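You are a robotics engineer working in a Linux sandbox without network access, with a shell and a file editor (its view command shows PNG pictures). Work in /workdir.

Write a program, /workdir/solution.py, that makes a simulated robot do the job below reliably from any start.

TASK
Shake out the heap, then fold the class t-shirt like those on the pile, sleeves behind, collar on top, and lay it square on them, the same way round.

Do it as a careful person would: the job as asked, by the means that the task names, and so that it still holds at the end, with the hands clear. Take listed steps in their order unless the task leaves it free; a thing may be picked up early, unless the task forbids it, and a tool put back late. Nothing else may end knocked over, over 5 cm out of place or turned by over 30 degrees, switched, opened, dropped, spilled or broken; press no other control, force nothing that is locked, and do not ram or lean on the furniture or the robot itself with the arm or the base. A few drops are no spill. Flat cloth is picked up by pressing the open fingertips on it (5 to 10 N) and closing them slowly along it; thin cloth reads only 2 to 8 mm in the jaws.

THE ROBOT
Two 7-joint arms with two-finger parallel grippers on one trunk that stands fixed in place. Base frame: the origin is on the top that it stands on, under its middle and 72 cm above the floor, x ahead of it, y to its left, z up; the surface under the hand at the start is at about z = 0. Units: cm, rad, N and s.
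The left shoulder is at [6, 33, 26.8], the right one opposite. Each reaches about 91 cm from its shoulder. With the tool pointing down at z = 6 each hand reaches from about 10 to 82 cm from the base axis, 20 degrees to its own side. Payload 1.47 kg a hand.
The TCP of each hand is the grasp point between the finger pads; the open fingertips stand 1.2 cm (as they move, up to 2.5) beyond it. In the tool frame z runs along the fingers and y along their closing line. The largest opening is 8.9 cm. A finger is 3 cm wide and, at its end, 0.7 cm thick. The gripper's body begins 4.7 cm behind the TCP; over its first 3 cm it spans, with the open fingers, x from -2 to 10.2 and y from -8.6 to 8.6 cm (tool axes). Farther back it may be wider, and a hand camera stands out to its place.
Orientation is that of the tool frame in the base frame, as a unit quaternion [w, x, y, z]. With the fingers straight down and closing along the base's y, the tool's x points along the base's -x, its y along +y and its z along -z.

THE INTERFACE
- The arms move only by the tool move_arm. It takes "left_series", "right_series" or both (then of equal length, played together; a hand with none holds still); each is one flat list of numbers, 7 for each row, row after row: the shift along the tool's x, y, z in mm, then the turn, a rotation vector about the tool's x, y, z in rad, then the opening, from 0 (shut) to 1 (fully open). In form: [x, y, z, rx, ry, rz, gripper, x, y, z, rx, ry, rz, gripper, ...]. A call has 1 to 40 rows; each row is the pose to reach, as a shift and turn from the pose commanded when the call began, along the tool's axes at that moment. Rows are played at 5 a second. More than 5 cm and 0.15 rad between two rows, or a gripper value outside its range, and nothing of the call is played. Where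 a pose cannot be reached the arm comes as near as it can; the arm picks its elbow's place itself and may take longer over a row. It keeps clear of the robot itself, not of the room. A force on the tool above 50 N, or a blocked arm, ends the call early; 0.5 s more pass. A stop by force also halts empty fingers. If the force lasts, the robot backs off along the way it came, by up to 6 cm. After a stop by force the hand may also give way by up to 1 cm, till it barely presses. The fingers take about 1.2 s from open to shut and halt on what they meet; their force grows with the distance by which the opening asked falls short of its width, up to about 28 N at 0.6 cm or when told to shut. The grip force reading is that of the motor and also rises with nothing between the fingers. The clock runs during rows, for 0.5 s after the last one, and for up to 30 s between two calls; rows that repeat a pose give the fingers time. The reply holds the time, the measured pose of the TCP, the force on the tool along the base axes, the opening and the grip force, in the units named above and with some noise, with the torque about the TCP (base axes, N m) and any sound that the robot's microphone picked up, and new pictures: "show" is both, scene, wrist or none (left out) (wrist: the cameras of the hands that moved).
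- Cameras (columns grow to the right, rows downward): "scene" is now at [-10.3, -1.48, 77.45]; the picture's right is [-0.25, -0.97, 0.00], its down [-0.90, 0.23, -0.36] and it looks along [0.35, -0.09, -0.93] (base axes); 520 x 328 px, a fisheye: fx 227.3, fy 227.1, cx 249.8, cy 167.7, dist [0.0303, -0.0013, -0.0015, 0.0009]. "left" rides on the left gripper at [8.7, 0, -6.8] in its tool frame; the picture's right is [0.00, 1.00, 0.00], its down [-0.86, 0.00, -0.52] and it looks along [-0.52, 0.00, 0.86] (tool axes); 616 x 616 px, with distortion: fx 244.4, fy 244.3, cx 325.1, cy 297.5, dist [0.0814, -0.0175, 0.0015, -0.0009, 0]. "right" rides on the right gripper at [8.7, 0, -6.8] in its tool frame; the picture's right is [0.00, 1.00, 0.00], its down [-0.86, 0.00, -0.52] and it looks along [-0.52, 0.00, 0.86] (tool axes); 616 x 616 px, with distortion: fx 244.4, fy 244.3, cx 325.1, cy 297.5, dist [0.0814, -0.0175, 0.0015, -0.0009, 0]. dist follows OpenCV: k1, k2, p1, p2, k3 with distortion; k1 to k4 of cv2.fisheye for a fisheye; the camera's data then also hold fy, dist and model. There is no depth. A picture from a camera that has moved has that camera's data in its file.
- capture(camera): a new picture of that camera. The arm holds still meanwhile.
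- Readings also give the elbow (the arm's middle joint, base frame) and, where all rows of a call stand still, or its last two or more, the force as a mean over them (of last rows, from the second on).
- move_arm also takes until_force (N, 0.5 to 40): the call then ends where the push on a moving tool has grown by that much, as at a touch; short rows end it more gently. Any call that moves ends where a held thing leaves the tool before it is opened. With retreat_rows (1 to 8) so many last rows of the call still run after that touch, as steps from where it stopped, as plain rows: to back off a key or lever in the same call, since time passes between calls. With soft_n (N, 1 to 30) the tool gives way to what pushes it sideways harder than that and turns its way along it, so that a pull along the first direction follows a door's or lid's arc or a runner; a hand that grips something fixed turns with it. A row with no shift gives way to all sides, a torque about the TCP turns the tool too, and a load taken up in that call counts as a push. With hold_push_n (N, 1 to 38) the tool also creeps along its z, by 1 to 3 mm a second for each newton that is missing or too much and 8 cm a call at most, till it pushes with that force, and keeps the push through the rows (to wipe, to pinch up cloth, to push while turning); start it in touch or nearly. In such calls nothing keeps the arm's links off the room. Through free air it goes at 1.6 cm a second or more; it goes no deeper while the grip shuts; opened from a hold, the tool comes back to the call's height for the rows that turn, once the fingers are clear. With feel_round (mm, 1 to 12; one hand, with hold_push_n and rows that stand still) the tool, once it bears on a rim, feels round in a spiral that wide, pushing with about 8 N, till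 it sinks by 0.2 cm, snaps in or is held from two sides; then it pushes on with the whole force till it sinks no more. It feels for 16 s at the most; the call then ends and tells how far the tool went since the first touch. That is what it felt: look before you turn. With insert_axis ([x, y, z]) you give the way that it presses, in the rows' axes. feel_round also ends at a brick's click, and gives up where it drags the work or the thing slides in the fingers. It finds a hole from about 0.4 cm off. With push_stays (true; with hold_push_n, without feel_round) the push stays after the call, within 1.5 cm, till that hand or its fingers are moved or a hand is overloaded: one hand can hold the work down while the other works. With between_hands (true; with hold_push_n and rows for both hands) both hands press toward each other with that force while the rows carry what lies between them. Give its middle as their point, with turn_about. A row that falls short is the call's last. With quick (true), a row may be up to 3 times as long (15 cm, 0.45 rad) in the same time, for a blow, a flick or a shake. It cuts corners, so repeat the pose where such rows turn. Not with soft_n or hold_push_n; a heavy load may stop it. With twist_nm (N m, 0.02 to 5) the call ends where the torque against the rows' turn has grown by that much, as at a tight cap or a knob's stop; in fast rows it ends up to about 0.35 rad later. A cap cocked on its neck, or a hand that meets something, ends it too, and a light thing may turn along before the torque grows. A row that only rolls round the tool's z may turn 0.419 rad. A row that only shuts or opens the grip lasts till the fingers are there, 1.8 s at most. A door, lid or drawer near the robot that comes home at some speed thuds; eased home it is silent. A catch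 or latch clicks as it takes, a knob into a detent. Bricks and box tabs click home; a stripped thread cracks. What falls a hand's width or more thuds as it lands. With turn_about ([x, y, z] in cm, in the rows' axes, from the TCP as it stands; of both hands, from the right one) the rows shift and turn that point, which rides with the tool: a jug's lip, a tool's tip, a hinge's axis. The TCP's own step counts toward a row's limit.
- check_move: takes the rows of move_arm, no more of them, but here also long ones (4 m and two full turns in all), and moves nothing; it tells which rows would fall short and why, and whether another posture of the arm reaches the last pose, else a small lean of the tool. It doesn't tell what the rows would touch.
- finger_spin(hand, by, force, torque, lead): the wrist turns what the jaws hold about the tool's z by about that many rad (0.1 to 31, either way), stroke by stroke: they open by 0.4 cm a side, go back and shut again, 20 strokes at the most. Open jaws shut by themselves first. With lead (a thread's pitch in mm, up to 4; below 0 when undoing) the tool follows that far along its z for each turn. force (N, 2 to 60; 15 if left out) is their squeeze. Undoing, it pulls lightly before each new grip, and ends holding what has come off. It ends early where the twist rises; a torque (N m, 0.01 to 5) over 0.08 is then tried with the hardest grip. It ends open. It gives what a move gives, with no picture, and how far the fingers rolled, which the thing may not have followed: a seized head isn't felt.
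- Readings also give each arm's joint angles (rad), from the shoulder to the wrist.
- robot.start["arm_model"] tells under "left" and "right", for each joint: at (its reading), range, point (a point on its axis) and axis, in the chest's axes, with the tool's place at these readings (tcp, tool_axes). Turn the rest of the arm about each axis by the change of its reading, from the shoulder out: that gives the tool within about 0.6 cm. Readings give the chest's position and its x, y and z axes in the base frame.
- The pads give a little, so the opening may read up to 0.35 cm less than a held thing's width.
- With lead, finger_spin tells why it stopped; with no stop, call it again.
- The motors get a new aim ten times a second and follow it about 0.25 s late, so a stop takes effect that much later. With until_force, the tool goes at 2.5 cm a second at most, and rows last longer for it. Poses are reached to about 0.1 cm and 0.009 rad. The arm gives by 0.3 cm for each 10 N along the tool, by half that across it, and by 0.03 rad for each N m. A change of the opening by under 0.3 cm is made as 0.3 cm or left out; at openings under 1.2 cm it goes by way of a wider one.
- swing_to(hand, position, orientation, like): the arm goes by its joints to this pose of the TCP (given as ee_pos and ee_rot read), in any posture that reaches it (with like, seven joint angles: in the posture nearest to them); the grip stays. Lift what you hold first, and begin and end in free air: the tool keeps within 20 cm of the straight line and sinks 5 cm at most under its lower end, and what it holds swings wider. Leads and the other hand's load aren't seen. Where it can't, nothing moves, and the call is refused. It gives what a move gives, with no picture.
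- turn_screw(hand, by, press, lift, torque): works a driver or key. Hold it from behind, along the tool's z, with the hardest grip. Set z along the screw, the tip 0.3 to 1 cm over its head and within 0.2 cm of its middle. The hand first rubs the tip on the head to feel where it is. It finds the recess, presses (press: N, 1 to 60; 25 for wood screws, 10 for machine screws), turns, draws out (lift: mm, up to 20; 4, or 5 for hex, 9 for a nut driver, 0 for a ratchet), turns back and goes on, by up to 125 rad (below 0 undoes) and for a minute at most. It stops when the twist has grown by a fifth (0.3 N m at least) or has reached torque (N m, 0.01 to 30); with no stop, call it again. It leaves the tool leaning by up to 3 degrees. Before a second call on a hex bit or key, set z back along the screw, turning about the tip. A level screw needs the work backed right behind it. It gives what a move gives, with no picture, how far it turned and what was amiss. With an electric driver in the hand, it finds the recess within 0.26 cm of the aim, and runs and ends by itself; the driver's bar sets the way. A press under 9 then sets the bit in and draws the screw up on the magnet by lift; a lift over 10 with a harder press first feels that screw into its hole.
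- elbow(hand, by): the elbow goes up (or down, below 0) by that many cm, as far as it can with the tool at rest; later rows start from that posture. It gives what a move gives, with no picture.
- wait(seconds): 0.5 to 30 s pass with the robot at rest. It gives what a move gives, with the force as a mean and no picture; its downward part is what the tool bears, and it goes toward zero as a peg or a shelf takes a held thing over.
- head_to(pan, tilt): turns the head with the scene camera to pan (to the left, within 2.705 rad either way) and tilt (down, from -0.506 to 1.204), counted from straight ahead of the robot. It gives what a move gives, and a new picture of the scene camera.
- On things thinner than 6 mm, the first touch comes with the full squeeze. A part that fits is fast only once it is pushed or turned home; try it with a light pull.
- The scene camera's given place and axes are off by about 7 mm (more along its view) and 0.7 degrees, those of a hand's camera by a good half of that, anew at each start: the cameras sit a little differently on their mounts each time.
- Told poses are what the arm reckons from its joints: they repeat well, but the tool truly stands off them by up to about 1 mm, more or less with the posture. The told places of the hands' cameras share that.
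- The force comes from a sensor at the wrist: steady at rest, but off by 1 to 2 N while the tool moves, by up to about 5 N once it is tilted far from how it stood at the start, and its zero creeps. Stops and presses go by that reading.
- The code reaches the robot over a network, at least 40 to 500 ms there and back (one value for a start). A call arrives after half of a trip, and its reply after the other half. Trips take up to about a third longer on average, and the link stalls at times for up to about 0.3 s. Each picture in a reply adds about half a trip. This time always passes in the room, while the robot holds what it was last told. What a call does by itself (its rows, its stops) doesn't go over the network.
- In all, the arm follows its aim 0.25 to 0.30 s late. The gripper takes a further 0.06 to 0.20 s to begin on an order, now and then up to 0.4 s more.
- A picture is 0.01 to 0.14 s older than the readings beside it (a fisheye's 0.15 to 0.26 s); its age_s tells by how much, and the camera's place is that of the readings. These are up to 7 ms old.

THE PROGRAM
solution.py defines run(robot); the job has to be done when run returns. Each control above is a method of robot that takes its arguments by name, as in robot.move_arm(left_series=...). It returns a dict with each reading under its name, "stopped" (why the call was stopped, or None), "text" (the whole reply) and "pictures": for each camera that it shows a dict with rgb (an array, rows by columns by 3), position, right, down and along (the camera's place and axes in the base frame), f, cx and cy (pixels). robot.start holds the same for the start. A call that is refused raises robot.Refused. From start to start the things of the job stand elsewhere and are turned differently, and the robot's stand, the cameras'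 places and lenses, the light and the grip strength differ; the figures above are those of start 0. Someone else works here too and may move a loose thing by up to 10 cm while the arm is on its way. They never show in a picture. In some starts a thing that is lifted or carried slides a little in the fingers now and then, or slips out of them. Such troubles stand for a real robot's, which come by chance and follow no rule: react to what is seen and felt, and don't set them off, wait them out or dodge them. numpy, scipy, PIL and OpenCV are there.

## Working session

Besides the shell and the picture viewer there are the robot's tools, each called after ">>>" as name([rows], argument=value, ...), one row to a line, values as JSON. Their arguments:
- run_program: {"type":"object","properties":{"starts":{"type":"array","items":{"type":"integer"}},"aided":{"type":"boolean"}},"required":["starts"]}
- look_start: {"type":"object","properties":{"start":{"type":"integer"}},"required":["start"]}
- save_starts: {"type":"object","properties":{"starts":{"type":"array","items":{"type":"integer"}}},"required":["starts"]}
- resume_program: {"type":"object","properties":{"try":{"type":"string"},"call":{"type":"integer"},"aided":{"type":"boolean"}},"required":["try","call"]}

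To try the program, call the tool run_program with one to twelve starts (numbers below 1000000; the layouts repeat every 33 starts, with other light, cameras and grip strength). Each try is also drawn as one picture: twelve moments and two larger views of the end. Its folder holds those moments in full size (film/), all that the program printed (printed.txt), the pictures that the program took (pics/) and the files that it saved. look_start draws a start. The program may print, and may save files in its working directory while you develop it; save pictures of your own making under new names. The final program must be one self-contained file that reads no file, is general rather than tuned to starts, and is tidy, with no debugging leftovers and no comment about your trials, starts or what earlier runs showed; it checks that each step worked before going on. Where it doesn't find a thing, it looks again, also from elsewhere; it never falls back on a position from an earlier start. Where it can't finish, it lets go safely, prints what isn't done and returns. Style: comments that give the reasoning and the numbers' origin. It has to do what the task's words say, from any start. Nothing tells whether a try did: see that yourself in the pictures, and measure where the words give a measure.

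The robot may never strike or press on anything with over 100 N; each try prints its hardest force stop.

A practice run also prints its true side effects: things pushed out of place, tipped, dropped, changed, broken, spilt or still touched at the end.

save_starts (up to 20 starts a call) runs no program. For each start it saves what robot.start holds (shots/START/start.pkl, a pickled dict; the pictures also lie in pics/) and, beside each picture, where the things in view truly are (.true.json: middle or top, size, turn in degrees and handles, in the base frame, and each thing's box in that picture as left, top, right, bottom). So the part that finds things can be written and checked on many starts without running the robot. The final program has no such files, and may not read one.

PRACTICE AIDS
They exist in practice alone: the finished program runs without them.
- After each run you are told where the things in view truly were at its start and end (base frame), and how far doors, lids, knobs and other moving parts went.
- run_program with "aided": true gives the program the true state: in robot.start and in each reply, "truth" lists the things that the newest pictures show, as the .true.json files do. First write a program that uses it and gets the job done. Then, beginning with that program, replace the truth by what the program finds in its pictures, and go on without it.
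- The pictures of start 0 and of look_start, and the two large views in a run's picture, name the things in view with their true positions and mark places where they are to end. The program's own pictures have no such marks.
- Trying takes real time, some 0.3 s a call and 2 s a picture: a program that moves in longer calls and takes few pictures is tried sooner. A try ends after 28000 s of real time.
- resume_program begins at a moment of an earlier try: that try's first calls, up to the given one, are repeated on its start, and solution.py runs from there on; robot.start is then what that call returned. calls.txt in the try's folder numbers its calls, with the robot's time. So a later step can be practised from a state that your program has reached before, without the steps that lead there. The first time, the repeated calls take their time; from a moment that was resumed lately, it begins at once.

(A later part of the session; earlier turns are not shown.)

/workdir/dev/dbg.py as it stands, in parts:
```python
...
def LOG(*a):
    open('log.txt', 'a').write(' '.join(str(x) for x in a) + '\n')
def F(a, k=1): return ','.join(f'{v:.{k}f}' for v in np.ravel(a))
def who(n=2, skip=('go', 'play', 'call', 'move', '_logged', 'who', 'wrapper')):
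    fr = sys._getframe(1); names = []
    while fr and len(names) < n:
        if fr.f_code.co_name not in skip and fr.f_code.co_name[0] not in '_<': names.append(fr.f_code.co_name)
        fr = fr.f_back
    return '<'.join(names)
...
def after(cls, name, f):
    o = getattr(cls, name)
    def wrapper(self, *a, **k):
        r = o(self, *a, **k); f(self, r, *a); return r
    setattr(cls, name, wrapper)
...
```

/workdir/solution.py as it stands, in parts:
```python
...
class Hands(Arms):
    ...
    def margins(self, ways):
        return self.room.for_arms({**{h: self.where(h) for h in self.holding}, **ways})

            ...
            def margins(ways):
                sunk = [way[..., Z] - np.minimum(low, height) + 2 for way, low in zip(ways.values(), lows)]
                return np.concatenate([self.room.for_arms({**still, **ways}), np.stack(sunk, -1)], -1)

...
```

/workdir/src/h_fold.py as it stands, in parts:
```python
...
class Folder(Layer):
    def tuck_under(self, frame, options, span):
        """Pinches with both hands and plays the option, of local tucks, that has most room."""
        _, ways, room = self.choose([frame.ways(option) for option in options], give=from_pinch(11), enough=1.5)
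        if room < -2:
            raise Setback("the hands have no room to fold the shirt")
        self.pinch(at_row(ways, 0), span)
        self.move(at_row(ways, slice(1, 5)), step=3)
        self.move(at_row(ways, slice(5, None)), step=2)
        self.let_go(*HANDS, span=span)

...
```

```bash
cd /workdir; cat src/i_pile.py dev/dbg.py dev/e12.py; cat dev/mocks.sh dev/lg.sh
```

```text
# ---------------------------------------------------------------- onto the pile

# The mast stands between the place for folding and the pile, and cloth held in two hands cannot pass it;
# held in one, the packet would fall apart. So it is pushed past the mast, lying flat, and lifted from there.
ON_PACKET = 0.6  # the height of its layers under the fingers
FOLD_INSET = 2.5  # the pinch lies this far inside the fold, with the outer finger just beyond it
MAST_X = -5.0  # where the mast stands at the height of the wrists


def outline(length, width):
    """Local points round a rectangle's edge."""
    points = patch(-length / 2, length / 2, width / 2)
    return points[np.any(np.abs(points) > [0.49 * length, 0.49 * width], 1)]


class Packet:
    """The folded shirt as seen: its frame lies in the middle and heads toward the fold."""

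    def __init__(self, view, near):
        frame, self.length, self.width = squared(view.points, near)
        back = frame.local(view.points)[:, 0].min()  # the tips of the collar
        front = np.nanmedian(edges(frame.local(view.points)[:, ::-1], np.linspace(-0.35, 0.35, 7) * self.width)[1])
        self.frame, self.length, self.view = Frame(frame.place([(back + front) / 2, 0]), frame.angle), front - back, view
        self.edge = outline(self.length, self.width)

    def faults(self, pile):
        """What keeps it from passing as neatly folded."""
        local = self.frame.local(self.view.points)
        checks = {"is not of the pile's size": max(abs(self.length - pile.length - 0.7), abs(self.width - pile.width - 0.7)) < 2.2,
                  "has cloth sticking out": (np.abs(local) - [self.length / 2, self.width / 2]).max() < 2.0,
                  "is not square": self.view.area(self.view.mask) > 0.85 * self.length * self.width,
                  "does not show its print": self.view.shows_print()}
        return [fault for fault, passed in checks.items() if not passed]

    def holds(self, track, side, turns, lean=0.0):
        """Local ways of both hands at the ends of the fold; lean swings the fingertips toward the collar."""
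        return {h: changed(way, lean=np.multiply.outer(lean, [-1, 0]))
                for h, way in abreast(track, self.width / 2 - 2.2, side, turns).items()}


class Piler(Folder):
    def see_packet(self, near):
        packet = Packet(self.look(near.place(patch(-11, 11, 10)), level=1.5), near)
        faults = packet.faults(self.room.pile)
        if faults:
            raise Setback("the folded shirt " + " and ".join(faults))
        return packet

    def gates(self):
        """Frames in the gaps between the post and the pedestals, heading toward the pile's side of the robot."""
        for shoulder in SHOULDER.values():
            pedestal = shoulder[:2]
            middle = unit(pedestal) * (np.linalg.norm(pedestal) + POST_RADIUS - PEDESTAL_RADIUS) / 2
            yield Frame(middle, heading(left_of(pedestal) * np.sign(left_of(pedestal)[0] * self.room.pile.frame.origin[0])))

    def find_station(self, packet):
        """A gate, and a place beyond it where both hands get at the packet's fold."""
        pile, plans = self.room.pile, []
        beyond, front = np.sign(pile.frame.origin[0] - MAST_X), packet.length / 2 - FOLD_INSET
        options = [packet.holds([(front, ON_PACKET)], side, (np.pi, np.pi)) for side in (1, -1)]
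        for gate in self.gates():
            def fit(frames):
                way = [Frame(gate.origin + share * (frames.origin - gate.origin),
                             gate.angle + share ** 2 * wrap(frames.angle - gate.angle)) for share in (0.4, 0.7, 1)]
                firm = self.room.table.inside(frames.place([(front, b) for b in (-7, 7)])).min(-1) - 3
                return np.min([self.room.for_sliding(step.place(packet.edge)).min(-1) + 1.5 for step in way] + [firm], 0)

            def cost(frames):
                corners = frames.place([(front, b) for b in (-packet.width / 2, packet.width / 2)])
                wrong_side = np.maximum(3 - beyond * (corners[..., 0] - MAST_X), 0).max(-1)
                return (wrong_side + 0.7 * np.abs(wrap(frames.angle + np.pi - pile.frame.angle))
                        + 0.5 * np.abs(wrap(frames.angle - gate.angle)) + 0.04 * np.linalg.norm(frames.origin - gate.origin, axis=-1))

            station, margin = self.room.best_frame(fit, (0, 0), [options], gate.place([12, 0]), 16, cost, enough=2.5)
            plans.append((margin - cost(station), gate, station))
        return max(plans, key=lambda plan: plan[0])[1:]

    def slide(self, hand, way, step):
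        """Presses the open fingertips on the packet with 4 N, which makes it follow them as a whole."""
        self.touch_down({hand: way[0]})
        self.play({hand: [self.where(hand)] * 5}, hold_push_n=4)
        for first in range(1, len(way), 4):
            self.straighten(hand)
            part = way[first:first + 4] + pose((self.where(hand) - way[0])[Z] * UP)
            if not self.go({hand: part}, step=step, hold_push_n=4):
                break
        self.let_go(hand, span=way[0, OPENING])

    def push(self, packet, goals):
        """Slides the packet over the table through the frames in goals."""
        def margins(ways):
            (way,) = ways.values()
            cloth = self.room.for_sliding(Frame(way[..., :2], way[..., TURN]).place(packet.edge))
            return np.concatenate([self.margins(ways), cloth + 1], -1)

        frames = [packet.frame] + goals
        keys = pose([at_height(frame.origin, ON_PACKET) for frame in frames], np.unwrap([frame.angle for frame in frames]), opening=7)
        way = resampled(keys, np.linspace(0, len(keys) - 1, 13))
        give = np.outer([0] + [1] * 11 + [0], (2, 0, 0.2, 0, 0)) + (0, 0, 0, 0.15, 0.02)
        options = [{h: facing(h, way + pose(turn=turn))} for h in HANDS for turn in (0, np.pi)]
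        _, ways, room = self.choose(options, give=give, enough=1.5, margins=margins)
        if room < -2.5:
            raise Setback("there is no room to push the packet along")
        self.slide(*next(iter(ways.items())), step=2)

    def tow(self, packet):
        """Brings the packet to its station, through the gap between the post and a pedestal; returns it as then seen."""
        gate, station = self.find_station(packet)
        for _ in range(6):
            if np.linalg.norm(packet.frame.origin - station.origin) < 1.5 and abs(wrap(packet.frame.angle - station.angle)) < 0.12:
                break
            ahead, aside = gate.local(packet.frame.origin)
            if ahead > -6 or gate.local(station.origin)[0] < -17:
                goals = [station]
            elif abs(aside) < 6 and abs(wrap(packet.frame.angle - gate.angle)) < 0.35:
                goals = [Frame(gate.place([-6, 0]), gate.angle), station]
            else:
                # The mouth of the gate, or as near to it as the table allows.
                mouths = Frame(gate.place([(-17, b) for b in range(-5, 6)]), np.full(11, gate.angle))
                rooms = np.minimum(self.room.for_sliding(mouths.place(packet.edge)).min(-1), 1.5)
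                goals = [mouths[np.argmax(rooms - 0.1 * np.abs(np.arange(-5, 6)))]]
            self.push(packet, goals)
            packet = self.see_packet(goals[-1])
        return packet

    def lift_onto_pile(self, packet):
        """Lifts the packet by its fold and lays it on the pile, collar first."""
        pile, start = self.room.pile, packet.frame
        target = Frame(pile.frame.origin, start.angle + wrap(pile.frame.angle + np.pi - start.angle))
        front, hang = packet.length / 2 - FOLD_INSET, packet.length - FOLD_INSET - 0.5
        shares = np.linspace(0, 1, 7)
        lay = np.c_[front - (hang + 0.5) * (1 - shares), pile.height + 2 + (hang - 1) * (1 - shares)]
        lay = np.vstack([lay[0] + [0, 2.5], lay])
        options, costs = [], []
        for side in (1, -1):
            # Near the mast the wrists have to stay back while the fingertips reach the collar's end.
            for turns, lean, bulge in [(t, l, b) for t in IN_OR_OUT for l in (0, 0.5, 1.0) for b in (0, 8)]:
                lift = start.ways(packet.holds([(front, z) for z in (ON_PACKET, 7, 14, 21)], side, turns))
                end = target.ways(packet.holds(lay, side, turns, lean + (0.35 - lean) * np.r_[0, shares] ** 2))
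                for h in HANDS:
                    end[h] = changed(end[h], turn=lift[h][0, TURN] + target.angle - start.angle)
                carry = swing(at_row(lift, -1), at_row(end, 0))
                away = pose(np.outer(bulge * np.sin(np.linspace(0, np.pi, 5)), [np.sign(pile.frame.origin[0] - MAST_X), 0, 0]))
                ways = joined(lift, {h: way + away for h, way in carry.items()}, at_row(end, slice(1, None)))
                options.append({h: facing(h, way) for h, way in ways.items()})
                costs.append(0.5 * lean + 0.03 * bulge + 1.5 * np.count_nonzero(np.equal(turns, 0)))
        give = np.array([AT_PINCH] + [(0, 0, 0.2, 0.3, 0.5)] * 13 + [(0, 0, 0.12, 0.2, 0.3)] * 2)
        _, ways, room = self.choose(options, costs, give, enough=1.5, tries=8)
        if room < -2:
            raise Setback("there is no room to lift the packet onto the pile")
        self.slung = ways
        self.pinch(at_row(ways, 0), STYLE["deep"])
        for part, step in ((slice(1, 4), 3), (slice(4, 9), 3), (slice(9, None), 2)):
            self.move(at_row(ways, part), step=step)
        self.let_go(*HANDS, span=STYLE["deep"])

# ---- development only
import time, pickle, sys, os
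_T0 = time.time(); _N = [0]; LIMIT = [1e9]
class Overtime(BaseException): pass
def LOG(*a):
    open('log.txt', 'a').write(' '.join(str(x) for x in a) + '\n')
def F(a, k=1): return ','.join(f'{v:.{k}f}' for v in np.ravel(a))
def who(n=2, skip=('go', 'play', 'call', 'move', '_logged', 'who', 'wrapper')):
    fr = sys._getframe(1); names = []
    while fr and len(names) < n:
        if fr.f_code.co_name not in skip and fr.f_code.co_name[0] not in '_<': names.append(fr.f_code.co_name)
        fr = fr.f_back
    return '<'.join(names)
_call = Arms.call
def _logged(self, name, **kw):
    if time.time() - _T0 > LIMIT[0]: raise Overtime()
    l = _call(self, name, **kw); _N[0] += 1
    LOG(f"{_N[0]} [{time.time()-_T0:.0f} t={l['t']:.1f} c={time.process_time():.0f}] {who()} " + ' '.join(f"{h[0].upper()} {F(self.where(h)[:6])} w{l[h+'_grip_width']} F{l[h+'_wrist_force'][2]:.0f} q{F(l[h+'_joint angles'])}" for h in HANDS), (l.get('stopped') or '')[:150], ' '.join(x[:200] for x in l['text'].split('\n') if 'short' in x))
    return l
Arms.call = _logged
def truth(r, tag=''):
    T = [t for t in r.get('truth', []) if 'teal' in t['name']]
    if not T: return None
    T = T[0]; LOG(f"   truth {tag} own {T['own_corners']} neck {T['neck']} open {T['lies_open']} top {T['top_z']} corners {T['corners']}"); return T
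def ident(robot):
    for s in range(33):
        d = pickle.load(open(f'/workdir/shots/{s}/start.pkl', 'rb'))
        if np.allclose(d['left_ee_pos'], robot.start['left_ee_pos'], atol=.1) and np.allclose(d['right_ee_pos'], robot.start['right_ee_pos'], atol=.1): return s
_V = [0]
def snap(view, tag, marks=(), half=32):
    c = view.colours; g = np.exp(c[..., 2]); im = np.clip(np.stack([g * np.exp(c[..., 1]), g, g * np.exp(c[..., 0])], -1) * 1.15, 0, 255).astype('u1')
    im[~view.seen] = 40
    if hasattr(view, 'mask'):
        im[view.mask & ~ndimage.binary_erosion(view.mask)] = (255, 255, 0)
        if view.area(view.mask) < 600 and max(box(view.points)[2:]) < 30: half = 20
    im = np.ascontiguousarray(im)
    for m in marks:
        i = (np.asarray(m)[:2] - view.grid.corner) / view.grid.cell; cv2.circle(im, (int(i[1]), int(i[0])), 1, (0, 0, 255), -1)
    n = im.shape[0] // 2; k = min(n, int(half / view.grid.cell)); im = im[n - k:n + k, n - k:n + k][::-1, ::-1]
    _V[0] += 1; cv2.imwrite(f'v{_V[0]:02d}_{tag}.png', im)
def after(cls, name, f):
    o = getattr(cls, name)
    def wrapper(self, *a, **k):
        r = o(self, *a, **k); f(self, r, *a); return r
    setattr(cls, name, wrapper)
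def _looked(self, view, *a):
    if view is None: LOG('   nothing seen'); return
    T = truth(self.shot, 'look')
    snap(view, f'{_N[0]}' + who(1)[:9], T['own_corners'] + [T['neck']] if T else ())
after(Eyes, 'look', _looked)
def _picture(self, camera):
    self.shot = self.robot.capture(camera=camera); _N[0] += 1; return self.shot['pictures'][camera]
Arms.picture = _picture
def _chosen(self, r, *a):
    lean = max(np.linalg.norm(w[0, LEAN]) for w in r[1].values())
    if who(1) not in ('let_go', 'measure_pile') and (r[2] < .9 or who(1) in ('lift_onto_pile',)): LOG('   room', who(1), ''.join(h[0] for h in r[1]), r[0], round(float(r[2]), 1), 'lean0', F(lean, 2))
after(Hands, 'choose', _chosen)
after(Hands, 'find_way', lambda self, r, *a: r[1] > 1.2 and LOG('   lack', ''.join(h[0] for h in r[0]), F(r[1])))
_lf = Layer.lies_flat
def _flat(view, edge):
    r = _lf(view, edge); f, l, w = squared(view.points, edge, .08, .5); a, b = edges(f.local(view.points), np.linspace(.05, .85, 9) * l)
    LOG('   flat' if r else '   notflat', F([l, w]), 'print', len(view.picture) // 16, F(f.local(view.picture).mean(0) - [l, 0]) if len(view.picture) else '', F(b, 0), F(-a, 0)); return r
Layer.lies_flat = staticmethod(_flat)
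def rough(view):
    g = view.colours[..., 2]; m = ndimage.binary_erosion(view.mask & view.teal, iterations=5); w = lambda s: ndimage.gaussian_filter(g * m, s) / (ndimage.gaussian_filter(m * 1., s) + 1e-6)
    return np.percentile(np.abs(w(2) - w(10))[m], [90, 99]) * 100
_pf = Packet.faults
def _faults(self, pile):
    r = _pf(self, pile); loc = self.frame.local(self.view.points); v = self.view
    LOG('   packet', F(self.frame.origin, 0), F(np.degrees(wrap(self.frame.angle)), 0), 'LW', F([self.length, self.width]), 'w', F(np.diff(edges(loc, [9, 4.5, 0, -4, -7]), axis=0)), 'out', F((np.abs(loc) - [self.length / 2, self.width / 2]).max(0)),
        'fill', F(v.area(v.mask) / self.length / self.width, 2), 'pr', F(self.frame.local(v.picture).mean(0)) if len(v.picture) else '', 'rough', F(rough(v), 0)); return r
Packet.faults = _faults
after(Folder, 'fold_side', lambda self, r, v, f, s, *a: LOG('   side', F(np.diff(edges(f.local(r.points), [3, 11, 19, 27, 35]), axis=0)), 'rough', F(rough(r), 0)))
after(Piler, 'find_station', lambda self, r, *a: LOG('   station', F(r[1].origin), F(np.degrees(wrap(r[1].angle)), 0)))
after(Piler, 'pinch', lambda self, r, *a: who(1) in ('tuck_under', 'lift_onto_pile') and LOG('   held', F([self.width(h) for h in HANDS if h in self.holding], 2)))
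def guarded(f):
    def run(robot):
        import traceback
        try: f(robot)
        except Overtime: LOG('OVERTIME')
        except Exception: LOG(traceback.format_exc())
    return run
def end_view(j, tag='end'):
    pile = j.room.pile
    hand, q, _ = j.viewpoint(pile.frame.origin + 14 * along(np.arange(12) * np.pi / 6), HANDS, level=3.0)
    pic = j.photograph(hand, q); snap(View([(pic, ())], pile.frame.origin, 7.5, half=20, cell=.125), tag, pile.frame.place(outline(22.9, 18.9)))
    T = truth(j.shot, 'end')
    if T: LOG('END corners', F(pile.frame.local(T['corners'])), 'neck', F(pile.frame.local(T['neck'])), 'top', T['top_z'])
def keep(j):
    pickle.dump({k: (v if k != 'room' else None) for k, v in dict(table=vars(j.room.table), pile=(j.room.pile.frame.origin, j.room.pile.frame.angle, j.room.pile.length, j.room.pile.width, j.room.pile.height), area=j.last_seen, zone=j.zone).items()}, open('state.pkl', 'wb'))

@guarded
def run(robot):
    j = Piler(robot); sid = ident(robot); k = sid or 0
    STYLE.update(deep=(6.0, 5.0, 7.0)[k % 3])
    if 'VAR' in globals(): STYLE.update({a: b for a, b in VAR.items() if a in STYLE})
    j.survey(); p = j.room.pile
    LOG('pile', F(p.frame.origin), F(np.degrees(p.frame.angle)), F([p.length, p.width, p.height]), *STYLE.values())
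    j.plan_opening(); j.plan_laying()
    LOG('final', *[f'{s}: {F(f.origin)} {F(np.degrees(wrap(f.angle)), 0)} {F(m)}' for s, (f, _, _, m) in j.laying.items()])
    j.call('head_to', pan=0 if j.zone[0] > 0 else -2.7, tilt=1.2); LIMIT[0] = 2300
    for attempt in range(6):
        try:
            flat = j.lay_flat(j.look(j.last_seen, level=2.0)); break
        except Setback as e:
            LOG('SETBACK', e); j.let_go(*j.holding, rise=3); j.last_seen = j.zone + patch(-25, 25, 25)
    else: return
    keep(j); LOG('FLAT'); LIMIT[0] = 1e9
    packet = j.see_packet(j.fold(*flat)); LOG('PACKET'); keep(j)
    j.call('head_to', pan=2.2 if j.zone[0] > 0 else .7, tilt=1.2)
    packet = j.tow(packet); LOG('STATION'); keep(j)
    j.lift_onto_pile(packet)
    end_view(j)
cd /workdir; export OMP_NUM_THREADS=1 OPENBLAS_NUM_THREADS=1; echo "$@" | tr ' ' '\n' | xargs -P2 -I{} sh -c "python3 dev/mock.py {} $MV"
for s in "$@"; do echo "== $s $(grep -v '^[0-9]' /tmp/mock$s/log.txt | grep -v '^pile\|   packet\|^None\|File\|Traceback\|held\|flat\|^FLAT\|   side\|^PACKET\|^STATION\|^bf' | tr -s ' ' | tr '\n' ';' | sed 's/room //g; s/lean0 //g; s/tuck_under/t/g; s/lift_onto_pile/T3/g' | cut -c1-${W:-620}) $(grep '^[0-9]' /tmp/mock$s/log.txt | tail -1 | cut -c1-40)"; done
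python3 - "$@" <<'P'
import sys,cv2,numpy as np,os
ims=[cv2.imread(f'/tmp/mock{s}/plan.png') for s in sys.argv[1:] if os.path.exists(f'/tmp/mock{s}/plan.png')]; N=min(5,len(ims)); ims+=[ims[0]*0]*(-len(ims)%N)
cv2.imwrite('v/a.jpg',np.vstack([np.hstack(ims[i:i+N]) for i in range(0,len(ims),N)]))
P
# lg.sh run starts...: the lines of the log that are not calls, and the calls that stopped
r=$1; shift
for s in "$@"; do echo "== $s: $(sed -e 's/ q[-0-9.,]*//g' runs/${r}_start$s/log.txt | grep -v 'truth look\|^final\|Traceback\|File \|\^\^\|^\[\]' | awk '/^[0-9]+ \[/{n=$1; if ($0 ~ /stopped|short|blocked/ && $0 !~ /as much as was asked/) print substr($0,1,260); next} {print "@" n " " substr($0,1,150)}' | tr -s ' ' | tr '\n' ';')"; done
```

```bash
cd /workdir; sed -n 1,45p src/c_room.py; sed -n 1,80p src/e_eyes.py; cat dev/mock.py
```

```text
# ---------------------------------------------------------------- the robot's bulk

# From the arm model: shoulder to elbow, elbow to wrist, and the wrist's offset from the hand's axis.
UPPER_ARM, FOREARM, WRIST_OFFSET = 29.8, 35.1, 7.6
# Balls (tool axes, radius) that cover the fingers, the gripper's body, the camera and the flange.
HAND_BALLS = np.array([[0, 0, -1, 2.6], [0, 4.6, -7.5, 3.4], [0, -4.6, -7.5, 3.4], [7.5, 0, -7.5, 3.6], [0, 3, -13, 4.2],
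                       [0, -3, -13, 4.2], [5, 0, -12, 3.4], [0, 0, -19, 5.0], [0, 0, -24.7, 5.2]])
# The head stands on a post, a bar along x some 10 cm up, and a thin mast that leans back.
MAST_BALLS = np.array([[0, 0, 3, 4.8]] + [[x, 0, 9.5, 3.3] for x in (-8.5, -4, 0, 4.6)]
                      + [[-1 - 0.22 * (z - 11.5), 0, z, 2.4] for z in range(14, 72, 4)] + [[-16, 0, 79, 9]])
POST_RADIUS, PEDESTAL_RADIUS = 4.3, 6.5
# Parts of an arm's balls: the hand, all that swings about, the part round the shoulder, the pedestal.
ON_HAND, SWINGING, ON_BASE, ON_PEDESTAL, ELBOW = slice(0, 9), slice(0, 15), slice(15, None), slice(-3, None), 13


def wrist(hand, q):
    """The wrist's middle: it lies beside the hand's axis, toward the shoulder."""
    end, down = flange(q), fingers(q)
    outward = at_height(along(bearing(hand, end)), 0)
    return end - WRIST_OFFSET * unit(outward - down * np.sum(outward * down, -1, keepdims=True))


def elbow_up(hand, place):
    """The upper arm's slope and the elbow's inner angle, with the elbow up and the wrist at a place."""
    off = place - SHOULDER[hand]
    span = np.linalg.norm(off, axis=-1) + 1e-9
    bend = np.arccos(np.clip((UPPER_ARM ** 2 + span ** 2 - FOREARM ** 2) / (2 * UPPER_ARM * span), -1, 1))
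    inner = np.arccos(np.clip((UPPER_ARM ** 2 + FOREARM ** 2 - span ** 2) / (2 * UPPER_ARM * FOREARM), -1, 1))
    return np.arcsin(off[..., 2] / span) + bend, inner


def upright_joints(hand, q):
    """The joint angles with the arm in one upright plane; the constants are the links' cranks."""
    slope, inner = elbow_up(hand, wrist(hand, q))
    shoulder, elbow, angle = np.pi / 2 - slope - 0.177, np.pi - inner + 0.4, bearing(hand, flange(q))
    pitch = np.pi - elbow - shoulder - q[LEAN] @ along(angle)
    return [float(joint) for joint in (-SIDES[hand] * angle, shoulder, 0, elbow, 0, pitch, SIDES[hand] * roll(hand, q))]


def arm_balls(hand, q):
    """Balls (x, y, z, radius) over an arm with its elbow up."""
    (tcp, axes), shoulder, joint = tool_frame(q), SHOULDER[hand], wrist(hand, q)
    outward, slope = along(bearing(hand, joint)), elbow_up(hand, joint)[0]


# ---------------------------------------------------------------- looking about

def patch(back, front, half):
    """Points over a rectangle in a frame."""
    return np.array([(a, b) for a in np.linspace(back, front, 7) for b in np.linspace(-half, half, 7)])


class Eyes(Hands):
    def __init__(self, robot):
        super().__init__(robot)
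        self.last_seen = None

    def in_the_way(self, *hands):
        """The mast below the head, the arms' pedestals and these arms, with 1.5 cm for the model's error."""
        arms = [arm_balls(h, self.where(h)) + [0, 0, 0, 1.5] if h in hands else arm_balls(h, self.where(h))[ON_PEDESTAL]
                for h in HANDS]
        return np.concatenate(arms + [MAST_BALLS[MAST_BALLS[:, 2] < 58]])

    def look_round(self):
        """Three pictures with the head bent down as far as it goes cover the whole table."""
        pans = (2.2, 0.0, -2.2) if self.now["head pan, tilt"][0] > 0 else (-2.2, 0.0, 2.2)
        pictures = {pan: self.call("head_to", pan=pan, tilt=1.2)["pictures"]["scene"] for pan in pans}
        return [(pictures[pan], self.in_the_way(*HANDS)) for pan in (0.0, -2.2, 2.2)]

    def cloth_on_table(self, sights):
        """The points of every piece of cloth that the head's pictures show on the table, but for a known pile."""
        view = View(sights, (0, 0), height=3.0, half=84.0, cell=0.5, pile=self.room.pile)
        return [view.grid.xy[piece] for piece in view.pieces(self.room.table.inside(view.grid.xy) > -4)]

    def viewpoint(self, points, hands, level=0.0):
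        """The hand, and its pose, whose camera shows most of points; and the share that it shows."""
        points, middle, best = at_height(points, level), points.mean(0), (-np.inf, None, None, 0.0)
        shifts = np.r_[[[0, 0]], 7 * along(QUARTERS), 14 * along(QUARTERS + np.pi / 4), 21 * along(QUARTERS)]
        poses = np.array([pose(at_height(middle + shift - 3 * along(turn), z + level), turn, opening=PINCH_SPAN)
                          for shift in shifts for z in (23, 33) for turn in np.arange(8) * np.pi / 4])
        forward = along(poses[:, TURN])
        eyes = poses[:, TIP] + at_height(8.7 * forward, 6.8 + FINGER)
        rays = points - eyes[:, None]
        ahead = np.sum(rays[..., :2] * forward[:, None], -1) / -rays[..., 2]
        aside = np.sum(rays[..., :2] * left_of(forward)[:, None], -1) / -rays[..., 2]
        in_field = (ahead < 0.34) & (ahead > -0.66) & (np.abs(aside) < 0.9)  # tangents of the field above the fingers
        slant = np.hypot(ahead, aside).mean(1)
        blocks = self.in_the_way(*self.holding)
        for hand in hands:
            now, own = self.where(hand), facing(hand, poses[:, None])[:, 0]
            cost = (0.15 * slant + 0.002 * own[:, Z] + 0.01 * np.abs(own - now)[:, TURN]
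                    + 0.0005 * np.linalg.norm((own - now)[:, TIP], axis=1))
            usable = np.flatnonzero(self.margins({hand: own}).min(-1) > 1.5)
            for k in usable[np.argsort(cost[usable] - in_field[usable].mean(1))][:25]:
                share = np.mean(in_field[k] & ~behind(eyes[k], points, blocks))
                if share - cost[k] > best[0]:
                    best = (share - cost[k], hand, own[k], share)
        return best[1:]

    def photograph(self, hand, q):
        self.travel({hand: q})
        return self.picture(hand)

    def look(self, expected, level=0.5, whole=True, needed=True):
        """The shirt from above, near the expected points, as a View with its mask and points."""
        sights, wanted, middle, pile = [], expected, expected.mean(0), self.room.pile
        for _ in range(3):
            hand, q, share = self.viewpoint(wanted, [h for h in HANDS if h not in self.holding])
            if share < 0.3 and (sights or not hand):
                break
            sights.append((self.photograph(hand, q), self.in_the_way(OTHER[hand])))
            view = View(sights, middle, level, half=40.0, pile=pile)
            pieces = view.pieces(self.room.table.inside(view.grid.xy) > -8)
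            if not pieces and not needed:
                return None
            if not pieces:
                raise Setback("the shirt is not where it was expected")
            nearness = np.exp(-np.sum((view.grid.xy - middle) ** 2, -1) / 400)
            view.mask = max(pieces, key=lambda piece: nearness[piece].sum())
            view.points, view.picture = view.grid.xy[view.mask], view.grid.xy[view.orange() & view.mask]
            self.last_seen = view.points[::len(view.points) // 200 + 1]
            # Where the cloth runs out of the picture, another one is taken.
            beyond = (ndimage.distance_transform_edt(~view.mask) < 3) & ~view.seen & (pile.outside(view.grid.xy) > 2.5)
import sys,pickle,os,json,re,glob,time
# mock.py layout [pile x,y,deg] [k=v ...]: the geometry of a run, with cloth that does what it should
S=int(sys.argv[1]); tag=sys.argv[1]; os.makedirs(f'/tmp/mock{tag}',exist_ok=True)
code=open('/workdir/solution.py').read(); os.chdir(f'/tmp/mock{tag}'); os.system('rm -f *')
exec(code)
VAR=dict(a.split('=') for a in sys.argv[2:] if '=' in a)
tabs=pickle.load(open('/workdir/dev/tabs.pkl','rb'))
for f in glob.glob('/workdir/runs/0*/state.pkl'):
    n=int(f.split('start')[1].split('/')[0])%33
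    if n not in tabs: tabs[n]=pickle.load(open(f,'rb'))['table']
for n in (8,9): tabs.setdefault(n,tabs[13])
PILES={1:(-26.7,-18,-47),3:(-20,-16.3,-70),4:(-18.4,-13.7,-25),5:(-19.7,-14.2,-74),6:(-24.7,-9.8,-30),8:(-22.3,-9.5,-12),9:(-20.2,-7.3,-39),10:(-23.4,-3.1,-66),12:(-19.3,-10.6,-15),13:(-21.6,-9.3,-33),15:(-16.3,-10.3,-51)}
for f in glob.glob(f'/workdir/shots/{S}/pics/*.true.json'):
    for t in json.load(open(f))['things']:
        if 'folded' in t['name']: PILES[S]=(*t.get('centre',t.get('middle'))[:2],t['yaw']+90)
for f in glob.glob('/workdir/runs/01[89]*/state.pkl'):
    o,a=pickle.load(open(f,'rb'))['pile'][:2]; PILES[int(f.split('start')[1].split('/')[0])]=(*o,np.degrees(a))
famA=S in (0,2,7,11,14,28)
P=PILES.get(S,(-23,-8,-45)); P=[eval(a) for a in sys.argv[2:] if ',' in a][0] if any(',' in a for a in sys.argv[2:]) else P
PF=Frame(P[:2],np.radians(P[2]))
CL=[np.array([43,-38.] if famA else [20,2.])+along(np.arange(12)*np.pi/6)*[9,11]]
def inside(poly,xy):
    g=Grid((0,0),100,.25); im=np.zeros(g.xy.shape[:2],'u1'); cv2.fillPoly(im,[np.round((poly-g.corner)/.25)[:,::-1].astype('i4')],1); i=np.clip(((xy-g.corner)/.25).astype(int),0,799); return im[i[...,0],i[...,1]]>0
class Rob:
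    class Refused(Exception): pass
    def __init__(s):
        s.start=pickle.load(open(f'/workdir/shots/{S}/start.pkl','rb')); s.now=dict(s.start); s.a=Arms(s); s.turn={h:s.a.where(h)[TURN] for h in HANDS}; s.t0=time.process_time(); s.T=0
    def reply(s,dt): s.T+=dt; s.now=dict(s.now,t=s.T+time.process_time()-s.t0,stopped=None,text=''); return s.now
    def move_arm(s,show=None,quick=False,**k):
        s.a.now=s.now; s.now=dict(s.now)
        for h in HANDS:
            if h+'_series' not in k: continue
            rows=np.reshape(k[h+'_series'],(-1,7)); p,ax=s.a.measured(h); lim=3 if quick else 1
            d=np.diff(np.r_[np.zeros((1,7)),rows],axis=0); assert np.linalg.norm(d[:,:3],axis=1).max()<=50*lim and len(rows)<=40
            prev=Rotation.identity()
            for r in rows:
                R=Rotation.from_rotvec(r[3:6]); assert (prev.inv()*R).magnitude()<=.15*lim,(prev.inv()*R).magnitude(); prev=R
                A=ax@R.as_matrix(); lean=unit(A[:2,2])*np.arccos(min(1,-A[2,2])); up=Rotation.from_rotvec(at_height(left_of(lean),0)).as_matrix()@A
                s.turn[h]+=wrap(heading(up[:,0])-s.turn[h]); q=p+ax@r[:3]/10; b=bearing(h,q-24.7*A[:,2])
                if abs(s.turn[h]-b)>3.05 and s.T>4: LOG('!! roll',h,s.turn[h]-b)
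            x,y,z,w=Rotation.from_matrix(A).as_quat(); s.now[h+'_ee_pos']=list(q); s.now[h+'_ee_rot']=[w,x,y,z]; s.now[h+'_grip_width']=round(max(rows[-1,6]*8.9,.4),1)
            s.now[h+'_joint angles']=[-b*SIDES[h]]+[0]*5+[(s.turn[h]-b)*SIDES[h]]
        return s.reply(len(rows)*.2+.8)
    def check_move(s,**k): return {'text':'every row is in reach','every row is in reach':1}
    def swing_to(s,**k): return s.reply(1)
    def wait(s,seconds): return s.reply(seconds)
    def head_to(s,**k): return s.reply(2)
    def capture(s,camera):
        t=time.process_time()
        s.a.now=s.now; p,ax=s.a.measured(camera); pic=dict(s.start['pictures'][camera]); pic.update(position=p+ax@[8.7,0,-6.8],right=ax@[0,1,0],down=ax@unit([-.86,0,-.52]),along=ax@unit([-.52,0,.86]),dist=[0]*5)
        v,u=np.mgrid[:616,:616].astype('f4'); rays=pic['along']+((u-pic['cx'])/pic['f'])[...,None]*pic['right']+((v-pic['cy'])/pic['fy'])[...,None]*pic['down']
        hit=lambda z:(pic['position']+rays*((z-pic['position'][2])/np.minimum(rays[...,2:],-.05)))[...,:2]
        im=np.zeros((616,616,3),'u1')+np.array([190,150,85],'u1'); im[inside(CL[0],hit(.8))]=(45,100,80)
        if len(CL)>1: im[np.linalg.norm(hit(.8)-CL[1],axis=-1)<3]=(210,130,40)
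        l=PF.local(hit(5.8)); im[(abs(l[...,0])<10.9)&(abs(l[...,1])<9)]=(45,100,80); im[(abs(l[...,0]+5)<3)&(abs(l[...,1])<4)]=(210,130,40)
        pic['rgb']=im; s.t0+=time.process_time()-t; return dict(s.reply(.4),pictures={camera:pic})
Hands.straighten=lambda *a:False
def sym(p): p=np.array(p,float); return np.r_[p,p[::-1]*[1,-1]]
def tinit(self,v): self.__dict__.update(tabs[S])
Table.__init__=tinit
Eyes.cloth_on_table=lambda self,s:[Grid(CL[0].mean(0),8,1).xy.reshape(-1,2)[::2],PF.place(patch(-11,11,9)).repeat(9,0)]
def hook(cls,name,f):
    o=getattr(cls,name)
    def wrapper(self,*a,**k): f(self,*a,**k); return o(self,*a,**k)
    setattr(cls,name,wrapper)
def put(p,*pr): CL[:]=[p,*pr]
hook(Opener,'draw_out',lambda j,h,w:put(j.drawing[h].place(sym([(-5,1),(5,7),(30,2)]))))
cnt=[0]
def sp(j):
    cnt[0]+=1; CL[0]=j.spreading[0].place(sym([(-1,15),(18,15),(24,22),(27,20)]) if cnt[0]>1 else np.array([(1,8),(22,22),(27,20),(27,-20),(22,-22)]))
hook(Opener,'spread',sp)
T=sym([(-1,5),(3,15),(7,23),(15,20),(15,15.3),(40,15.3)])
def lk(j,expected,*a,**k):
    if who(1)=='lay_by_hem':
        lk.k=getattr(lk,'k',0)+1
        f=min([p[0] for p in j.laying.values()],key=lambda f:np.abs(f.place(SHIRT)-expected).sum()); put(f.place(T),*[f.place([15,0])]*(('face' not in VAR or lk.k>1) and all(p[2] is not TURNING for p in j.laying.values() if p[0] is f))); lk.f=f; lk.n=0
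    if who(1)=='fold_side':
        lk.n+=1; put(lk.f.place(np.clip(T,[-9,-9.],[99,99 if lk.n==1 else 9.])),lk.f.place([15,0]))
    if who(2)=='see_packet<run': put(lk.f.place(np.clip(T,[-9,-9.4],[21.5,9.4])+[3,0]),lk.f.place([18,0]))
_who=who
def who(n=2): return _who(n,('go','play','call','move','_logged','who','wrapper','lk'))
hook(Eyes,'look',lk)
hook(Piler,'push',lambda j,pk,frames:put(frames[-1].place(sym([(-11.2,9.4),(11.2,9.4)])),frames[-1].place([5,0])))
ident=lambda r:S
PUSH=[]
hook(Eyes,'survey',lambda j:globals().__setitem__('J',j))
after(Hands,'choose',lambda j,r,*a:who(1)=='push' and PUSH.extend(r[1].values()))
after(Room,'best_frame',lambda j,r,*a:LOG('bf',F(r[1])))
run(Rob())
if 'J' in globals():
    H=300; g=Grid((0,0) if famA else (8,-2),62,124/H); t=J.room.table; im=np.full(g.xy.shape[:2]+(3,),60,'u1')
    im[t.inside(g.xy)>0]=(110,170,210); im[t.from_walls(g.xy)+3<0]=(200,200,200); im[J.room.pile.outside(g.xy)<0]=(80,130,30)
    PX=lambda p:tuple(int(v) for v in ((np.asarray(p)[:2]-g.corner)/g.cell)[::-1])
    for h in HANDS: cv2.circle(im,PX(SHOULDER[h]),int(6.5/g.cell),(255,255,255),-1)
    cv2.circle(im,PX((0,0)),int(4.3/g.cell),(0,0,0),-1)
    poly=lambda p,c,cl=True:cv2.polylines(im,[np.array([PX(q) for q in p])],cl,c,1)
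    poly(PF.place([(0,0),(11,0)]),(0,0,0))
    for s,(f,*_) in J.laying.items(): poly(f.place(T),(255,0,0) if s>0 else (0,0,255))
    poly(J.spreading[0].place(sym([(-1,15),(18,15),(24,22),(27,20)])),(0,255,255))
    for w in PUSH:
        for q in w[::3]: poly(Frame(q[:2],q[3]).place(sym([(-10.7,9.4),(10.7,9.4)])),(0,90,0))
    if hasattr(J,'slung'):
        for h,w in J.slung.items():
            for q in w: poly([q[:2],flange(q)[:2]],(255,0,255) if h=='left' else (255,255,255))
    im=np.ascontiguousarray(im[::-1,::-1]); cv2.putText(im,tag,(2,14),0,.5,(0,0,255),2); cv2.imwrite('plan.png',im)
```

```bash
cd /workdir; cat src/*.py dev/dbg.py dev/e12.py > solution.py; time MV="face=1" W=420 bash dev/mocks.sh 3 4 5 6 10 2 13 22
```

```text
== 3 final 1: 18.7,14.5 -54 -0.3 -1: 46.1,13.9 -153 -2.4; station -10.4,8.2 150; push l 0 -2.0 0.00; T3 lr 32 0.6 0.10; 127 [14 t=284.6 c=15] follow<travel L -1
== 4 final 1: 18.9,-23.7 48 -0.4 -1: 54.2,6.8 -150 -2.5; t rl 7 -0.5 0.15; station -10.4,8.2 153; push l 1 -2.3 0.00; T3 lr 44 1.2 0.02; 126 [16 t=281.9 c=16] follow<travel L -1
== 5 final 1: 19.7,-22.4 51 -0.4 -1: 54.7,5.3 -153 -1.7; t rl 7 -0.0 0.13; station -10.4,8.2 153; push l 1 -2.3 0.00; T3 lr 32 1.3 0.11; 125 [17 t=288.3 c=18] follow<travel L -1
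== 6 final 1: 16.9,-22.5 48 -0.7 -1: 37.8,16.6 -114 -2.5; station -11.6,12.2 -171; T3 lr 44 1.0 0.01; 128 [12 t=278.1 c=12] follow<travel L -1
== 10 final 1: 16.3,-17.1 48 -1.6 -1: 45.5,13.9 -153 -3.0; lay_by_hem lr 5 0.8 0.11; t lr 1 0.8 0.02; t lr 0 -0.9 0.15; t rl 1 0.7 0.09; station -14.4,16.2 171; push l 1 -0.6 0.00; T3 lr 46 0.8 0.09; 125 [16 t=286.5 c=17] follow<travel L -1
== 2 final 1: -50.1,12.7 -9 -2.2 -1: -30.9,27.9 -87 0.8; lay_by_hem lr 0 -0.7 0.30; t rl 4 0.9 0.22; t rl 7 -4.5 0.09;Setback: the hands have no to fold the shirt;; 87 [14 t=198.6 c=14] follow<travel L -37
== 13 final 1: 18.9,-23.7 48 -0.4 -1: 53.5,5.9 -153 -2.3; t rl 7 0.1 0.12; station -10.4,8.2 150; push l 0 -2.0 0.00; T3 lr 44 1.3 0.02; 126 [14 t=281.5 c=15] follow<travel L -1
== 22 final 1: 17.5,-22.5 54 -0.5 -1: 46.1,13.9 -153 -2.8; station -10.4,13.6 159; push l 1 0.2 0.00; T3 lr 32 0.7 0.11; 127 [15 t=288.4 c=16] follow<travel L -1
real	1m4.769s
user	2m1.729s
sys	0m3.785s
```

```bash
cd /workdir; W=420 bash dev/mocks.sh 0 2 7 11 14 28 3 4
```

```text
== 0 final 1: -50.1,11.3 -9 -1.7 -1: -30.9,27.9 -87 0.8; t rl 4 0.7 0.27; t rl 5 0.2 0.57; station 20.0,10.7 33; T3 lr 22 1.2 0.00; 110 [13 t=249.6 c=13] follow<travel L 29
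== 2 final 1: -50.1,12.7 -9 -2.2 -1: -30.9,27.9 -87 0.8; t rl 4 0.8 0.23; t rl 7 -4.6 0.08;Setback: the hands have no to fold the shirt;; 64 [12 t=144.5 c=13] follow<travel L -37
== 7 final 1: -50.3,11.4 -6 -2.0 -1: -30.9,27.9 -87 0.8; t lr 0 0.6 0.20; t rl 7 -4.3 0.10;Setback: the hands have no to fold the shirt;; 64 [10 t=150.6 c=11] follow<travel L -38
== 11 final 1: -50.3,11.4 -6 -2.0 -1: -30.9,27.9 -87 0.8; t lr 0 0.6 0.20; t rl 7 -4.3 0.11;Setback: the hands have no to fold the shirt;; 64 [10 t=151.0 c=10] follow<travel L -38
== 14 final 1: -51.8,10.4 -3 -1.3 -1: -33.2,26.4 -84 1.1; t rl 5 -4.2 0.15;Setback: the hands have no to fold the shirt;; 64 [13 t=147.2 c=13] follow<travel L -28
== 28 final 1: -50.3,11.4 -6 -2.0 -1: -30.9,27.9 -87 0.8; t lr 0 0.6 0.20; t rl 5 -3.2 0.27;Setback: the hands have no to fold the shirt;; 64 [11 t=151.2 c=11] follow<travel L -38
== 3 final 1: 18.7,14.5 -54 -0.3 -1: 46.1,13.9 -153 -2.4; station -10.4,8.2 150; push l 0 -2.0 0.00; T3 lr 32 0.6 0.10; 108 [13 t=254.5 c=13] follow<travel L -1
== 4 final 1: 18.9,-23.7 48 -0.4 -1: 54.2,6.8 -150 -2.5; station -10.4,8.2 150; push l 0 -2.0 0.00; T3 lr 44 1.3 0.03; 112 [15 t=252.5 c=15] follow<travel L -1
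```

View /workdir/v/a.jpg

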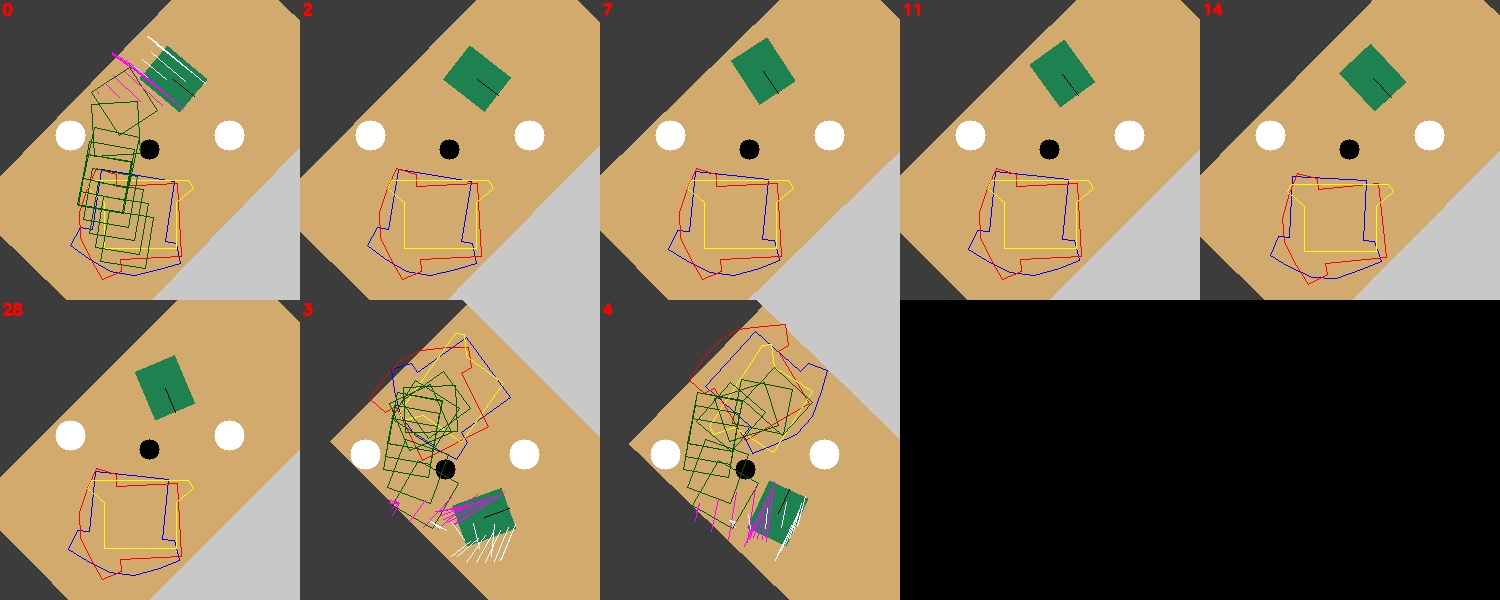

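```bash
cd /workdir; cat > /tmp/dbgm.py <<'E'
KINDS='wall below mastH mastA self span j1 roll lean'.split()
def _why(self, r, *a):
    if r[2] < VARW and who(1) != 'let_go':
        m = self.margins(r[1]); names=[h[0]+k for h in ([x for x in self.holding if x not in r[1]]+list(r[1])) for k in KINDS]+['arms']*2
        LOG('   why', who(1), [(i, names[np.argmin(x)], round(float(x.min()),1)) for i,x in enumerate(m) if x.min()<0.3], {h:F(w[0,:6]) for h,w in r[1].items()})
VARW=-1
after(Hands,'choose',_why)
E
cat src/*.py dev/dbg.py /tmp/dbgm.py dev/e12.py > solution.py; W=900 bash dev/mocks.sh 2 14
```

```text
== 2 final 1: -50.1,12.7 -9 -2.2 -1: -30.9,27.9 -87 0.8; t rl 4 0.8 0.23; t rl 7 -4.6 0.08; why t [(0, 'rmastA', -4.6), (6, 'rmastA', -3.2), (7, 'rmastA', -3.8), (8, 'arms', -3.3), (9, 'rmastA', -2.1), (10, 'rmastA', -2.6)] {'right': '-10.9,16.4,0.1,3.0,0.1,0.0', 'left': '-44.7,22.9,0.1,-3.3,-0.0,0.0'};Setback: the hands have no to fold the shirt;; 64 [14 t=145.8 c=14] follow<travel L -37
== 14 final 1: -51.8,10.4 -3 -1.3 -1: -33.2,26.4 -84 1.1; t rl 5 -4.2 0.15; why t [(0, 'rmastA', -4.2), (7, 'rmastA', -1.7)] {'right': '-13.2,18.6,0.1,-0.1,-0.1,0.1', 'left': '-47.4,21.4,0.1,-3.2,-0.0,0.0'};Setback: the hands have no to fold the shirt;; 64 [13 t=147.0 c=13] follow<travel L -28
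```

```bash
cd /workdir; sed -i 's/give=from_pinch(11), enough=1.5)/give=from_pinch(11), enough=1.5, tries=8)/' src/h_fold.py; sed -i 's/VARW=-1/VARW=0.5/' /tmp/dbgm.py; cat src/*.py dev/dbg.py /tmp/dbgm.py dev/e12.py > solution.py; W=900 bash dev/mocks.sh 2 14 7 3
```

```text
== 2 final 1: -50.1,12.7 -9 -2.2 -1: -30.9,27.9 -87 0.8; t rl 4 0.8 0.23; t lr 3 0.8 0.31; station 13.2,13.3 0; T3 lr 6 1.1 0.12; 106 [14 t=240.0 c=14] follow<travel L 27
== 14 final 1: -51.8,10.4 -3 -1.3 -1: -33.2,26.4 -84 1.1; t lr 2 0.6 0.35; station 13.2,13.3 0; T3 lr 22 1.3 0.00; 107 [17 t=246.9 c=18] follow<travel L 29
== 7 final 1: -50.3,11.4 -6 -2.0 -1: -30.9,27.9 -87 0.8; t lr 1 0.8 0.22; t lr 3 0.8 0.32; station 13.2,13.3 3; T3 lr 22 1.5 0.00; 106 [14 t=246.7 c=15] follow<travel L 29
== 3 final 1: 18.7,14.5 -54 -0.3 -1: 46.1,13.9 -153 -2.4; station -10.4,8.2 150; push l 0 -2.0 0.00; why push [(10, 'lmastH', -0.3), (11, 'lmastH', -1.4), (12, 'lmastH', -0.6)] {'left': '19.6,12.5,0.6,-3.3,0.0,0.0'}; T3 lr 32 0.6 0.10; 108 [14 t=255.8 c=15] follow<travel L -1
```

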